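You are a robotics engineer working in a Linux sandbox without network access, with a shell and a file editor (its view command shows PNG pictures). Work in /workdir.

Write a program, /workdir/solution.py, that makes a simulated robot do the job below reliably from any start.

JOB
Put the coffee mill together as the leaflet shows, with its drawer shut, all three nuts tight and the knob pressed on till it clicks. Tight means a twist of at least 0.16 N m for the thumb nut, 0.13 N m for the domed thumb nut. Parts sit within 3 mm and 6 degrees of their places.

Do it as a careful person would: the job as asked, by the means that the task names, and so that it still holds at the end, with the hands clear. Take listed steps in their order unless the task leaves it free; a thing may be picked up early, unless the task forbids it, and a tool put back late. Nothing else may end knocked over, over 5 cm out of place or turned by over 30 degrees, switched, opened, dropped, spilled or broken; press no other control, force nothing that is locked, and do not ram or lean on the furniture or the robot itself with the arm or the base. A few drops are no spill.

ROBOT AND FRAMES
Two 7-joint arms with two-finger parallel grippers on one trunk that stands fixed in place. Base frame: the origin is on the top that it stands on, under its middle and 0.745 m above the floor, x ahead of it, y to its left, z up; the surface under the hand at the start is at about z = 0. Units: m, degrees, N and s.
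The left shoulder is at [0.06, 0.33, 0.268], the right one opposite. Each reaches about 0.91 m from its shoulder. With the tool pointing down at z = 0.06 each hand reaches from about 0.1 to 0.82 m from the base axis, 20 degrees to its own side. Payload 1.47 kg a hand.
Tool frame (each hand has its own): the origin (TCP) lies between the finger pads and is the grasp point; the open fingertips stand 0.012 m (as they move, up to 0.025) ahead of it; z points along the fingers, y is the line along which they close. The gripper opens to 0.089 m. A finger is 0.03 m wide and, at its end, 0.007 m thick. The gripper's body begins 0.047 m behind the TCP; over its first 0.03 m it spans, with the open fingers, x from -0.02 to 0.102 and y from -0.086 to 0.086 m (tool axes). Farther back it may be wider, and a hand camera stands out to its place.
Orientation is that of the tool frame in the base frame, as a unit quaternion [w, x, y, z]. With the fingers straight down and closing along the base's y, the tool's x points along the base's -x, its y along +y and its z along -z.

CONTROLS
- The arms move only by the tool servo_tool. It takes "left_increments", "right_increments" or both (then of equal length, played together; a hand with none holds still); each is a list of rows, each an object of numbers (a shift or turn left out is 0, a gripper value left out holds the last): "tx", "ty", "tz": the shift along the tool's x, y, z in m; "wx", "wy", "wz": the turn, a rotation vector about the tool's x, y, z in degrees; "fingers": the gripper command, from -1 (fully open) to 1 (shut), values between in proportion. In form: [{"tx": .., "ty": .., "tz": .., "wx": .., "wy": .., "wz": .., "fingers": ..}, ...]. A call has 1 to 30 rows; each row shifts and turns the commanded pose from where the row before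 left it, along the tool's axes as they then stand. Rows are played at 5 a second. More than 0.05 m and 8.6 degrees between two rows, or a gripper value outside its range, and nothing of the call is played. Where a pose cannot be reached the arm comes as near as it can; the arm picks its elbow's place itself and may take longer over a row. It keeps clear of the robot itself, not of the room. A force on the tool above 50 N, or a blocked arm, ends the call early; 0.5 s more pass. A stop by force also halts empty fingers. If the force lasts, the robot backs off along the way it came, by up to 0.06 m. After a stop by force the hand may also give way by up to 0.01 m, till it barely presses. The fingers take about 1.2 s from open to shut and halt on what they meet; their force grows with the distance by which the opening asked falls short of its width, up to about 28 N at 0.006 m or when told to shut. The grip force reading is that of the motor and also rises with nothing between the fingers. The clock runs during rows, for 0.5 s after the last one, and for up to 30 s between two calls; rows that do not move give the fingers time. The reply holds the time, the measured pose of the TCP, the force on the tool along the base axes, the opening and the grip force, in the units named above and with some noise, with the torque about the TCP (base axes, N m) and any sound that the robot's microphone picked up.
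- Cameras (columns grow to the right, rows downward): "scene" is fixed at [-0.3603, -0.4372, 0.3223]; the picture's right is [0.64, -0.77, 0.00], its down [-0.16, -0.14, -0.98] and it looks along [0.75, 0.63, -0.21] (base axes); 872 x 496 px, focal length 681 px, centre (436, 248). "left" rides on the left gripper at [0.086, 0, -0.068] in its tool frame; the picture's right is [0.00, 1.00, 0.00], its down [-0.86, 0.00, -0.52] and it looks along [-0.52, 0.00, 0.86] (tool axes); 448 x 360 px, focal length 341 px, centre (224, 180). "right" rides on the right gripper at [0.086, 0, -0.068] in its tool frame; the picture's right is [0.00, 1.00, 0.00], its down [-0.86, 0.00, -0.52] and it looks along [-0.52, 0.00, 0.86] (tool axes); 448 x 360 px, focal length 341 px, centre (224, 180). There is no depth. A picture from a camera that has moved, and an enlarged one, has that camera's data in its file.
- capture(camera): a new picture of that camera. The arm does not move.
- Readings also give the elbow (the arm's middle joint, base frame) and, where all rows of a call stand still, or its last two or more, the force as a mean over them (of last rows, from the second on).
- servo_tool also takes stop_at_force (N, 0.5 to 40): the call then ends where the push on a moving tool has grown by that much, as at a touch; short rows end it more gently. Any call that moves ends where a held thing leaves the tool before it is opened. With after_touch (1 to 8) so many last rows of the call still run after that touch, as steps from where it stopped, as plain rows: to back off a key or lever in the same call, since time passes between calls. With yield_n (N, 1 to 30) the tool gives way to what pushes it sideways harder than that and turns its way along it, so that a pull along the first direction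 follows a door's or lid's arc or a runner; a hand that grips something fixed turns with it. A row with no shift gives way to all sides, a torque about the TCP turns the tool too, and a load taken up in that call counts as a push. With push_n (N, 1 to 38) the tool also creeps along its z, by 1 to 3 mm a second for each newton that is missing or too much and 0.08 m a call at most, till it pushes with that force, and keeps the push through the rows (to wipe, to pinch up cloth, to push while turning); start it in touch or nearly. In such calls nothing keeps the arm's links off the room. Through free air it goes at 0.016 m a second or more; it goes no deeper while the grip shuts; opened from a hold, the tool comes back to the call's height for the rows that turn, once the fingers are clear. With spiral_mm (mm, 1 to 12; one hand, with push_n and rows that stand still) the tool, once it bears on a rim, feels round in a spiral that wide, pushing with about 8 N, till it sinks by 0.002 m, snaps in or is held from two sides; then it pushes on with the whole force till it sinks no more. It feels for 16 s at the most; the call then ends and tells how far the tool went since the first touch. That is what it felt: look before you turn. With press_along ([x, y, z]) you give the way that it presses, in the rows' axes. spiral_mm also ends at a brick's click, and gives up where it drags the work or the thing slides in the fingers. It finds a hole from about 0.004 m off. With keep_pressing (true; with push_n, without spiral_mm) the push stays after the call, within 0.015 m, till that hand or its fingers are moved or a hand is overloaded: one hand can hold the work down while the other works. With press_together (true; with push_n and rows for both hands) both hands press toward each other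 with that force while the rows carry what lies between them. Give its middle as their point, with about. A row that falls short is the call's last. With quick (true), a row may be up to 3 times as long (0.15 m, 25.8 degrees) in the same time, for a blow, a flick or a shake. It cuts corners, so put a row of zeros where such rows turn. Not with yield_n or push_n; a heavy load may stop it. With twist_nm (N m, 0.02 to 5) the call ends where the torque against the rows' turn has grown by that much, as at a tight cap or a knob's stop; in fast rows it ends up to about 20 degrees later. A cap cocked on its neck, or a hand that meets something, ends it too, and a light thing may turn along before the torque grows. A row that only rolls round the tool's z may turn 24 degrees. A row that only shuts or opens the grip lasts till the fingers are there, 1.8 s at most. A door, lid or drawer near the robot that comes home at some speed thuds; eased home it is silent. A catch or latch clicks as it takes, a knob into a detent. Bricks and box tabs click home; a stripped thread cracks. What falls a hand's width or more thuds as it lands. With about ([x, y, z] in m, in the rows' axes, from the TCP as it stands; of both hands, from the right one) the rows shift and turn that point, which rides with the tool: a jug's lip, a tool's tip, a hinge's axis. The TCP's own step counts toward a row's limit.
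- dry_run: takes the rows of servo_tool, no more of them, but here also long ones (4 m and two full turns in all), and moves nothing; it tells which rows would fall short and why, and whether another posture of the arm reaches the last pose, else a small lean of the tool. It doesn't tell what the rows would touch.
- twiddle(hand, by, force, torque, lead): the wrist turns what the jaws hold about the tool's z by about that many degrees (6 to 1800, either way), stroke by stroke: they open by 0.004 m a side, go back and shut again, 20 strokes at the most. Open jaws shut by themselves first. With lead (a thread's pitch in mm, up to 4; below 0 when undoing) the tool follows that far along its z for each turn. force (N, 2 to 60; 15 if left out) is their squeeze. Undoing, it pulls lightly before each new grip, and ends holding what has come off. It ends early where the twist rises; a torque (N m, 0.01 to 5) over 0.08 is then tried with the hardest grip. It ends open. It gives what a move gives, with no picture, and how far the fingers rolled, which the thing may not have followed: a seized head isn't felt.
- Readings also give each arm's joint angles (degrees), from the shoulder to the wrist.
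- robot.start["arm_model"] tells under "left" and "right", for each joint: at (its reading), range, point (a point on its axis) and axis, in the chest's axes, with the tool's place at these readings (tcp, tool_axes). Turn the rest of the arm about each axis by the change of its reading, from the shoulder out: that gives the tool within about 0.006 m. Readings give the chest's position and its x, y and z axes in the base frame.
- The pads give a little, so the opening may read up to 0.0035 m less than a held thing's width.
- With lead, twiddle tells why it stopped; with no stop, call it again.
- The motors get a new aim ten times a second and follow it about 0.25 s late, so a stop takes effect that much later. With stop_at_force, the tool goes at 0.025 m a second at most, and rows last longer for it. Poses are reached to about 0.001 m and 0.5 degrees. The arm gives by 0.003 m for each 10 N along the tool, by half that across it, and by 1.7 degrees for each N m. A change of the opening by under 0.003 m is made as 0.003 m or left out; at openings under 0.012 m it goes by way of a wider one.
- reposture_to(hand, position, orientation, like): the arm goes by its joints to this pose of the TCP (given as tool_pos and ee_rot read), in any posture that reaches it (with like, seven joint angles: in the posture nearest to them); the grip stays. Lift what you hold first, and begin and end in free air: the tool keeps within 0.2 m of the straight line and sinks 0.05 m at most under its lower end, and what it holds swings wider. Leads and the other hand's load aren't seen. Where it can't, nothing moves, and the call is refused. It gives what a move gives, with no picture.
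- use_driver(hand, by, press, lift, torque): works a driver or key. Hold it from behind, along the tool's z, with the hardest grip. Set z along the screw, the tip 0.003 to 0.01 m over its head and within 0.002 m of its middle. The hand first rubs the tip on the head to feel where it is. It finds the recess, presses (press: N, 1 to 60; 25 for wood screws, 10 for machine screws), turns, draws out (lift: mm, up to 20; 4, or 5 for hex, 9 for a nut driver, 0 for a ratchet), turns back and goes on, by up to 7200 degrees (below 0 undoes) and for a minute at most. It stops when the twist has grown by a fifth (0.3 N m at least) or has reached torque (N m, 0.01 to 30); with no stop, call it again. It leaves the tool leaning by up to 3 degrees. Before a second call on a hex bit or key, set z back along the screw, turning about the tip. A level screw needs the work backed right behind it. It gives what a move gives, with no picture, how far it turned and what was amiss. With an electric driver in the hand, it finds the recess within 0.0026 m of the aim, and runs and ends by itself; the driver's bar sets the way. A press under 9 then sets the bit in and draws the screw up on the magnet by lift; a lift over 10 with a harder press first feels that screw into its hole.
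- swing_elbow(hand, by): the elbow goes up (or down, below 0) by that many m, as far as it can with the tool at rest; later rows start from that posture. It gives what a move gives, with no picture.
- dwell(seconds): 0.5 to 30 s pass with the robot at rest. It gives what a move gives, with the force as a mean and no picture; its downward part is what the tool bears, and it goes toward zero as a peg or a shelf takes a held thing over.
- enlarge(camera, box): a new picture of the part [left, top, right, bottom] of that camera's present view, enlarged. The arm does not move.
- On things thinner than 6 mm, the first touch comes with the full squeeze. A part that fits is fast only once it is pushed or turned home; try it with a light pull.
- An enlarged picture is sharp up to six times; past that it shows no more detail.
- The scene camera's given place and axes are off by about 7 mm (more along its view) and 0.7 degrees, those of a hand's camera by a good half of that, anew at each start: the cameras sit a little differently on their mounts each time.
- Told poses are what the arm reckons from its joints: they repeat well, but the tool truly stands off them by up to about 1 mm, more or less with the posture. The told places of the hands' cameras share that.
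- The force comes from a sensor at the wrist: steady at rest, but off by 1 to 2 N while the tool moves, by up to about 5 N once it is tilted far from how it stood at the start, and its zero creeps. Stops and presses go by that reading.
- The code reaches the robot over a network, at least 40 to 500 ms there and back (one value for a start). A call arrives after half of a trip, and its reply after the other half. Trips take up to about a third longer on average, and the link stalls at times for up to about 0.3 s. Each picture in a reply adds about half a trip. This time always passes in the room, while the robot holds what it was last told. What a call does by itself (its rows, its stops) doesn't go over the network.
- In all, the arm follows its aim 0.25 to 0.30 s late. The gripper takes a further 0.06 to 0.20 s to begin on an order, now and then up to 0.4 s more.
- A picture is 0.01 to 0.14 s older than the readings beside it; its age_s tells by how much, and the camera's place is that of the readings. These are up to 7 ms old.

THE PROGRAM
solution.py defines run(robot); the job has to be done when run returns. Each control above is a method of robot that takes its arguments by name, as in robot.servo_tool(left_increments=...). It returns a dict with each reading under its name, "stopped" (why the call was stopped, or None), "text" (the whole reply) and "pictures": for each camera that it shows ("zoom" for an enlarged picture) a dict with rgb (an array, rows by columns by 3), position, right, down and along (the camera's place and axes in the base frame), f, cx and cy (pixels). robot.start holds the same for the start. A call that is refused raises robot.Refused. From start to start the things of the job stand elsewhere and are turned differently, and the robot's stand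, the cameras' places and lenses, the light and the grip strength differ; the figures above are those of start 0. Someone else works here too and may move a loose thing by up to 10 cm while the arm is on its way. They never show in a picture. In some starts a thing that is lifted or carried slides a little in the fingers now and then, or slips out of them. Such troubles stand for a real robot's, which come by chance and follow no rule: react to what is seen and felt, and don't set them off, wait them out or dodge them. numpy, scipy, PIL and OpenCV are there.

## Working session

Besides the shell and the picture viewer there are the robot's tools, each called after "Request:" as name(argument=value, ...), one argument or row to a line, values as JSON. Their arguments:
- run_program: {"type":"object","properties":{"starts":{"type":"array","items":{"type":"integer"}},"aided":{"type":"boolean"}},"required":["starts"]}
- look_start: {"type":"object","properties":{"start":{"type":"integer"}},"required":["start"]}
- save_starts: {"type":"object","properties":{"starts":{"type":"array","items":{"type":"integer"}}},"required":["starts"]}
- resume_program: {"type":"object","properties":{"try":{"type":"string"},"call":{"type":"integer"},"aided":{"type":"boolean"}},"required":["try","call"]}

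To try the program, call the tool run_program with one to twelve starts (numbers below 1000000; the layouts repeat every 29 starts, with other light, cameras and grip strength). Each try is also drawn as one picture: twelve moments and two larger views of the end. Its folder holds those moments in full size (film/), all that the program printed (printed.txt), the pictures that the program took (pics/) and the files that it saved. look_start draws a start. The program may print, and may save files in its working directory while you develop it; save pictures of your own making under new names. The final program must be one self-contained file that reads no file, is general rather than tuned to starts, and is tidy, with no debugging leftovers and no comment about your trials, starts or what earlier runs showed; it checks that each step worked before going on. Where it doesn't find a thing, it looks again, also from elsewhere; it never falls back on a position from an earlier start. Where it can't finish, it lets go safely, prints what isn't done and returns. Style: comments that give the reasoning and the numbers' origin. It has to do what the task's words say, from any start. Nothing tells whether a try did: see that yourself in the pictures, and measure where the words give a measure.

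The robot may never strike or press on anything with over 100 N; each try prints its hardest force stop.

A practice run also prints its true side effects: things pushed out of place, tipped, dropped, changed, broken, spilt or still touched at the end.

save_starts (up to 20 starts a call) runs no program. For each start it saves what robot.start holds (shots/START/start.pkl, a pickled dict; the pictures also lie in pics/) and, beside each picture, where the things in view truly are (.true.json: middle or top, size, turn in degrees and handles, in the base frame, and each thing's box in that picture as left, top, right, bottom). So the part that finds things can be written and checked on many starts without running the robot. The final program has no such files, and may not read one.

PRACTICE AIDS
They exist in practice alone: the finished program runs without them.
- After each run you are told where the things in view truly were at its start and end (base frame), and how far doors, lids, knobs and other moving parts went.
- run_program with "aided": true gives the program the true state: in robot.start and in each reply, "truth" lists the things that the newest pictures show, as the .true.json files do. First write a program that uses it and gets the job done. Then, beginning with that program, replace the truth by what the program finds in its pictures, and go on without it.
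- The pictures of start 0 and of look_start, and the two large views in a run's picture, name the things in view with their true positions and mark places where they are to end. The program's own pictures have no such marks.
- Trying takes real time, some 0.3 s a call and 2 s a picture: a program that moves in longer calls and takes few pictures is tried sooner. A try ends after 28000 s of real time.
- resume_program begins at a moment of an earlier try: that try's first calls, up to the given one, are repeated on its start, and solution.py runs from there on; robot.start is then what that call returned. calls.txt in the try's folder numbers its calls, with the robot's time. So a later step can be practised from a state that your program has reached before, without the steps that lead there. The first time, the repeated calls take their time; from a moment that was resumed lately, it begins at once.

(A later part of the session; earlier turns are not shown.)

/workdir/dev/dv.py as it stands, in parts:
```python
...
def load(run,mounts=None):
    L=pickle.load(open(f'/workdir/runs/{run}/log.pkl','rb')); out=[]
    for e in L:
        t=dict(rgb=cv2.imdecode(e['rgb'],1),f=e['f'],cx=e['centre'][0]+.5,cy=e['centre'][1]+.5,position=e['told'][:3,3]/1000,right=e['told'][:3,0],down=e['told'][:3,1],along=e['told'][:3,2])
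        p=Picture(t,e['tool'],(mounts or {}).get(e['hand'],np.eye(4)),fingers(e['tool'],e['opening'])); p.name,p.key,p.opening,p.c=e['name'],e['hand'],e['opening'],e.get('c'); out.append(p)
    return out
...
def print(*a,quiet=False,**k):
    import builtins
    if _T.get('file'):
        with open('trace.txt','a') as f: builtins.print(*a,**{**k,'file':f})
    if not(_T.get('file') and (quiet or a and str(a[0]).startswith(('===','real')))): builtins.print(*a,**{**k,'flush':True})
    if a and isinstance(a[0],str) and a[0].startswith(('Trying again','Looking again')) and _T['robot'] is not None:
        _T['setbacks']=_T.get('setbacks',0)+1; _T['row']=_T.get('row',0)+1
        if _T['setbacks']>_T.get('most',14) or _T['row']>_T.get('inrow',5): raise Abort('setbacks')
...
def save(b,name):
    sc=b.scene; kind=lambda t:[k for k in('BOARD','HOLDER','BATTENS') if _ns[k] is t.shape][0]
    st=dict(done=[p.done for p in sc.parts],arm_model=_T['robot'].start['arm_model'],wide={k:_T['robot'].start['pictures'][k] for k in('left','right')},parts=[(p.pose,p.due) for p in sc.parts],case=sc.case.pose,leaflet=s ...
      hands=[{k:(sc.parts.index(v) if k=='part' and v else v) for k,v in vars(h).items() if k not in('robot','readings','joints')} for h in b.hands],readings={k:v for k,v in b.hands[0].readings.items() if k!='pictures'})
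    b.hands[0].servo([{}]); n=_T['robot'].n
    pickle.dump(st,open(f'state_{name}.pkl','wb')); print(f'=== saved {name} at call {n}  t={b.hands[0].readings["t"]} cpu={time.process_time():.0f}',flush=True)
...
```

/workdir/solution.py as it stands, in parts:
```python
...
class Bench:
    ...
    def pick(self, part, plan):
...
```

View /workdir/runs/047_start26112/film.png

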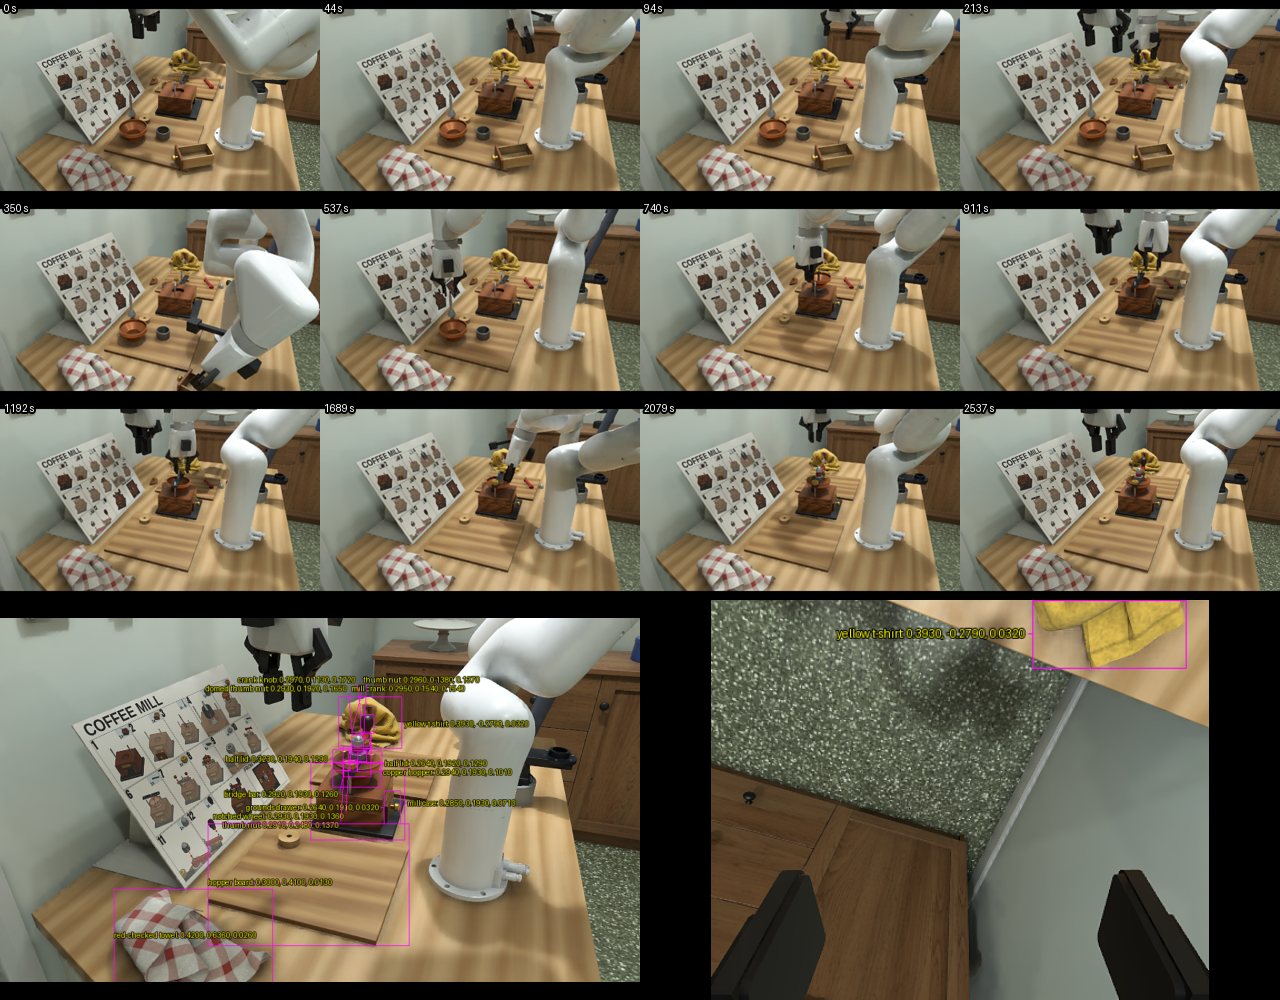

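View /workdir/runs/047_start27568/film.png

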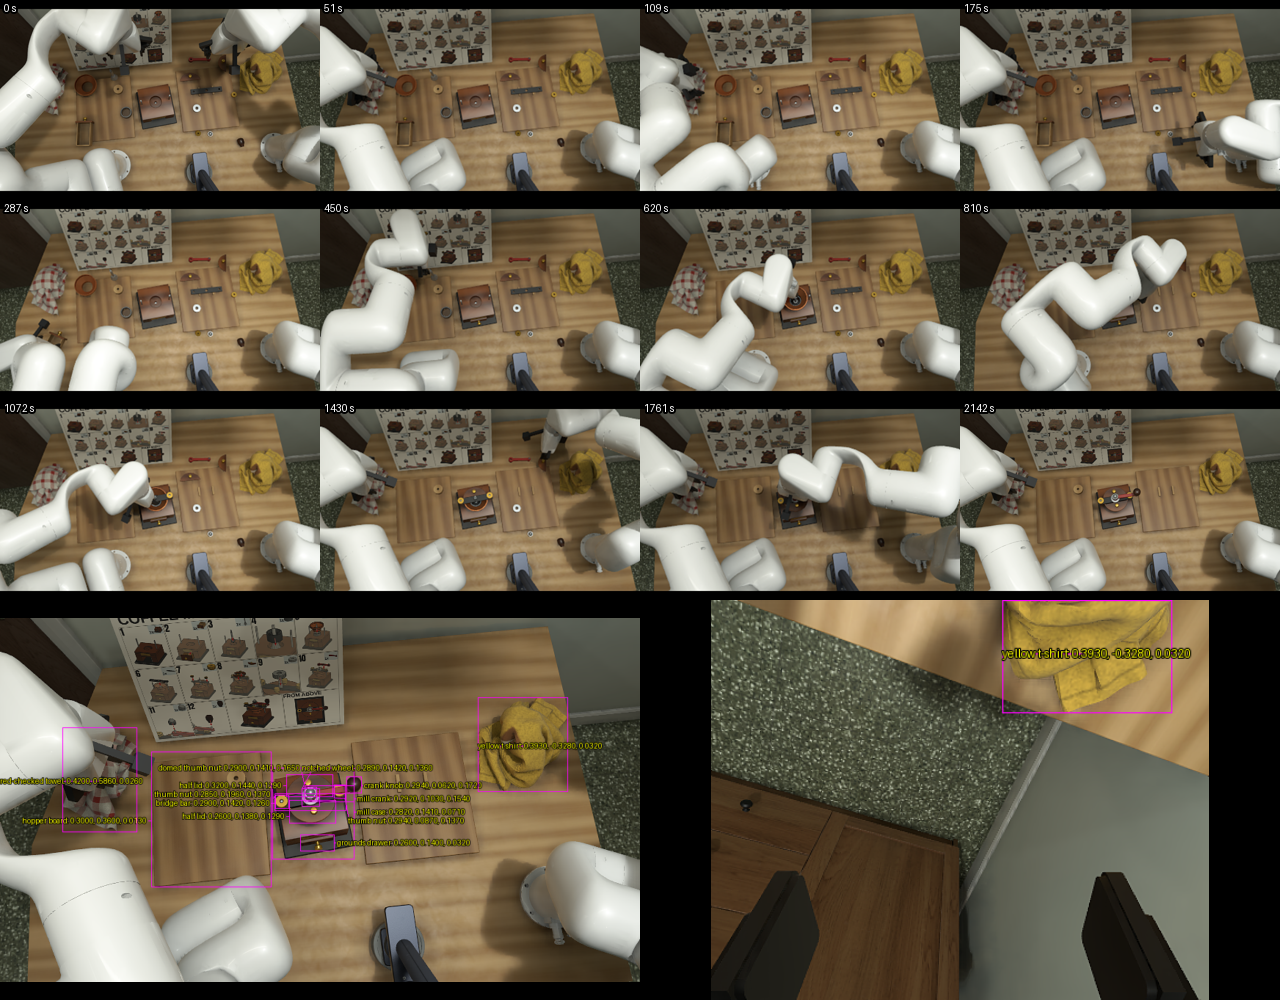

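```bash
cd /workdir && for s in 26112 27568; do echo == $s; grep -B1 twiddle runs/047_start$s/calls.txt | grep -v '^--' | paste - - | cut -c1-120; cat runs/047_start$s/printed.txt; done
grep -n "def screw\|def tighten\|twiddle" solution.py
python3 - <<'E'
import json,glob,os,numpy as np
from PIL import Image
tiles=[]
for s,ax in((26112,(.293,.193,.09)),(27568,(.290,.142,.09))):
    c=[]
    for f in sorted(glob.glob(f'runs/047_start{s}/pics/*.json'),key=lambda f:int(os.path.basename(f).split('_')[0])):
        if 'scene' in f or 'true' in f: continue
        j=json.load(open(f))
        if not c: keys=list(j)
        c.append((f,j))
    print(s,len(c),keys)
E
```

```text
== 26112
743 1043.3 s servo_tool	744 1101.2 s twiddle
745 1102.6 s servo_tool	746 1156.9 s twiddle
747 1158.3 s servo_tool	748 1192.2 s twiddle
823 1299.4 s servo_tool	824 1341.8 s twiddle
825 1391.7 s twiddle	829 1397.4 s servo_tool
830 1446.9 s twiddle	834 1452.6 s servo_tool
835 1467.8 s twiddle	852 1494.1 s servo_tool
853 1521.6 s twiddle	880 1556.3 s servo_tool
881 1570.1 s twiddle	1282 2120.6 s servo_tool
1283 2162.0 s twiddle	1287 2167.7 s servo_tool
1288 2218.8 s twiddle	1292 2224.5 s servo_tool
1293 2285.1 s twiddle	1297 2290.8 s servo_tool
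1298 2306.9 s twiddle	
Trying again, as the half lid has slid in the fingers.
The mill is put together.
== 27568
751 838.3 s servo_tool	752 894.0 s twiddle
755 897.6 s servo_tool	756 945.4 s twiddle
835 1029.2 s servo_tool	836 1071.7 s twiddle
840 1076.4 s servo_tool	841 1124.7 s twiddle
842 1125.9 s servo_tool	843 1175.0 s twiddle
847 1179.8 s servo_tool	848 1202.9 s twiddle
866 1226.1 s servo_tool	867 1286.9 s twiddle
893 1318.2 s servo_tool	894 1331.6 s twiddle
1332 1813.3 s servo_tool	1333 1855.0 s twiddle
1337 1859.8 s servo_tool	1338 1909.0 s twiddle
1342 1913.8 s servo_tool	1343 1962.2 s twiddle
1347 1967.0 s servo_tool	1348 1989.9 s twiddle
Trying again, as the drawer doesn't go in.
Trying again, as the hopper has slid in the fingers.
Trying again, as the domed nut slipped out of the fingers.
The mill is put together.
2187:SNUG = 0.05            # N m: clear of a free thread's drag, and under the 0.08 from which twiddle grips hard
2531:    def screw_down(self, nut, torque, hands=None):
2550:            reply = hand.call("twiddle", hand=hand.name, by=360.0 * min(turns, 2), lead=PITCH, torque=torque)
2559:    def tighten_nuts(self, nut):
2628:    def tighten_dome(self, dome):
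26112 387 ['position', 'right', 'down', 'along', 'f', 'cx', 'cy', 'age_s']
27568 380 ['position', 'right', 'down', 'along', 'f', 'cx', 'cy', 'age_s']
```

```bash
cd /workdir && sed -n 2525,2575p solution.py && sed -n 2625,2642p solution.py && python3 - <<'E'
import json,glob,os,numpy as np
from PIL import Image,ImageDraw
rows=[]
for s,ax in((26112,(.293,.193,.09)),(27568,(.290,.142,.09))):
    c=[]
    for f in sorted(glob.glob(f'runs/047_start{s}/pics/*.json'),key=lambda f:int(os.path.basename(f).split('_')[0])):
        if 'scene' in f: continue
        j=json.load(open(f)); d=np.array(ax)-j['position']
        z=d@j['along']
        if not .05<z<.35: continue
        u=j['cx']+j['f']*(d@j['right'])/z; v=j['cy']+j['f']*(d@j['down'])/z
        im=Image.open(f[:-5]+'.png')
        if 40<u<im.width-40 and 40<v<im.height-40: c.append((f,u,v,j['f']*.06/z))
    print(s,len(c))
    n=len(c); pick=c[int(n*.12):int(n*.6)]; pick=pick[::max(1,len(pick)//16)][:16]
    for f,u,v,r in pick:
        t=Image.open(f[:-5]+'.png').convert('RGB').crop((u-r,v-r,u+r,v+r)).resize((170,170),Image.LANCZOS)
        ImageDraw.Draw(t).text((2,2),f'{s} '+os.path.basename(f)[:-5],fill='yellow'); rows.append(t)
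    while len(rows)%16: rows.append(Image.new('RGB',(170,170)))
M=Image.new('RGB',(8*170,170*len(rows)//8))
for i,t in enumerate(rows): M.paste(t,(i%8*170,i//8*170))
M.save('tmp/ring_check.png')
E
```

```text
        site = nut.sites[0]
        depth = site.band / 2 + (1.0 if nut.shape is NUT else -1.5)
        grip = shift(nut.pose[:3, 3]) @ site.pose @ shift(z=depth - tip_ahead(site.width))
        return [[tool @ shift(z=-STAND_OFF), tool, tool @ turn(Z, 120), tool, tool @ turn(Z, -120)]
                for tool in any_way_round(grip)]

    def screw_down(self, nut, torque, hands=None):
        """Turns the nut till the twist has risen to that torque.  If that is SNUG, it stops just short of its seat."""
        hand, way = self.begin(self.turning_ways(nut), nut.sites[0].width + 13, [nut], hands)
        pictures, = self.look_sideways(hand, [(nut.middle, 22)])
        sure, pose = self.measure(nut, pictures, (3, 3, 3, 4, 4, 0.01))
        if sure < 0.4 or norm((pose - nut.pose)[:2, 3]) > 3 or tilt_of(pose) > 12:
            hand.move(hand.pose @ shift(z=-20))
            self.inspect(nut)
            raise Setback(f"the {nut.name} isn't where it was")
        tool = shift(apply(pose, nut.shape.middle) - nut.middle) @ way[1]
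        nut.pose = pose
        hand.move(tool @ shift(z=-STAND_OFF), step=15.0)
        hand.feel(tool, 5.0, 5.0)
        # The pictures tell the height to about 1 mm, so it is capped: a turn too many would tip the hopper.
        turns = min((self.in_mill(nut) - nut.due)[2, 3], THREAD) / PITCH + (2.5 if torque > SNUG else -0.6)
        sunk, stopped = 0.0, ""
        while turns > 0.1 and "torque asked" not in stopped:
            # The hand drifts by a few tenths of a mm in each turn, so it is set right after every second one.
            hand.align(shift(z=-sunk) @ tool @ turn(Z, rotvec(inv(tool) @ hand.pose)[2]))
            reply = hand.call("twiddle", hand=hand.name, by=360.0 * min(turns, 2), lead=PITCH, torque=torque)
            stopped, sunk = reply["stopped"] or "", (tool - hand.pose)[2, 3]
            turns -= 1 if stopped else 2
        nut.pose = shift(z=-min(sunk, (self.in_mill(nut) - nut.due)[2, 3])) @ nut.pose
        hand.move(hand.pose @ shift(z=-STAND_OFF), step=12.0)
        if torque > SNUG and "torque asked" not in stopped:
            raise Setback(f"the {nut.name} didn't get tight")
        return hand

    def tighten_nuts(self, nut):
        """A nut that is tightened alone tips the bridge up, so the first is only run down till the second is tight."""
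        first, second = self.nuts
        if nut is first:
            return self.screw_down(nut, SNUG)
        self.screw_down(second, TIGHT[NUT])
        self.inspect(first, self.screw_down(first, TIGHT[NUT]))
        return self.screw_down(second, TIGHT[NUT])  # the first may have taken some of its load

    def measure_crank(self):
        """The heading of the crank on the mill.  It may have been turned any way."""
        blockers = self.scene.blockers(self.crank, self.knob if self.knob.due is not None else None)
        pictures = self.look_closer(self.crank_at(0)[:3, 3], 92, [])
        self.measure_case(pictures, self.crank, self.knob)
        poses = sorted((self.crank_at(to) for to in range(0, 360, 3)),
                       key=lambda pose: -scan(CRANK, pose, np.zeros((1, 3)), pictures, 2.0, blockers)[0])
        sure, pose = settle(CRANK, poses[:4], pictures, blockers, (3, 3, 3, 4, 4, 6))
                options.append((strain + cost, hand, way, opening))
        return min(options, key=lambda option: option[0])

    def tighten_dome(self, dome):
        """The spindle would turn along with the nut, so the other hand stops the crank."""
        cost, holder, way, opening = self.holder_for(self.measure_crank())
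        if cost == np.inf:
            raise Setback("no hand can hold the crank")
        self.park(self.other(holder))
        holder.open_to(opening and opening + 7)
        self.travel(holder, way[0])
        try:
            holder.align(way[0])
            holder.feel(way[1], 5.0, 5.0)
            holder.open_to(opening)
            hand = self.screw_down(dome, TIGHT[DOME], [self.other(holder)])
        finally:
            holder.open_to(opening and opening + 7)
26112 198
27568 191
```

View /workdir/tmp/ring_check.png

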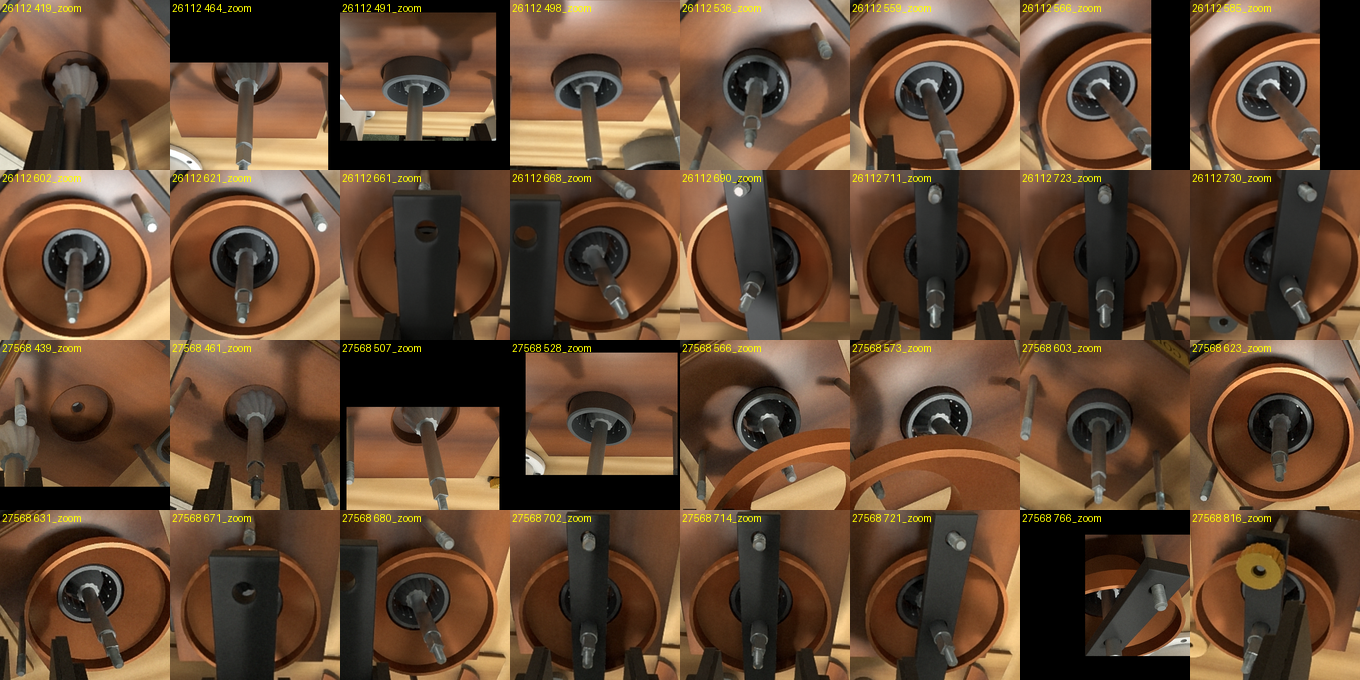

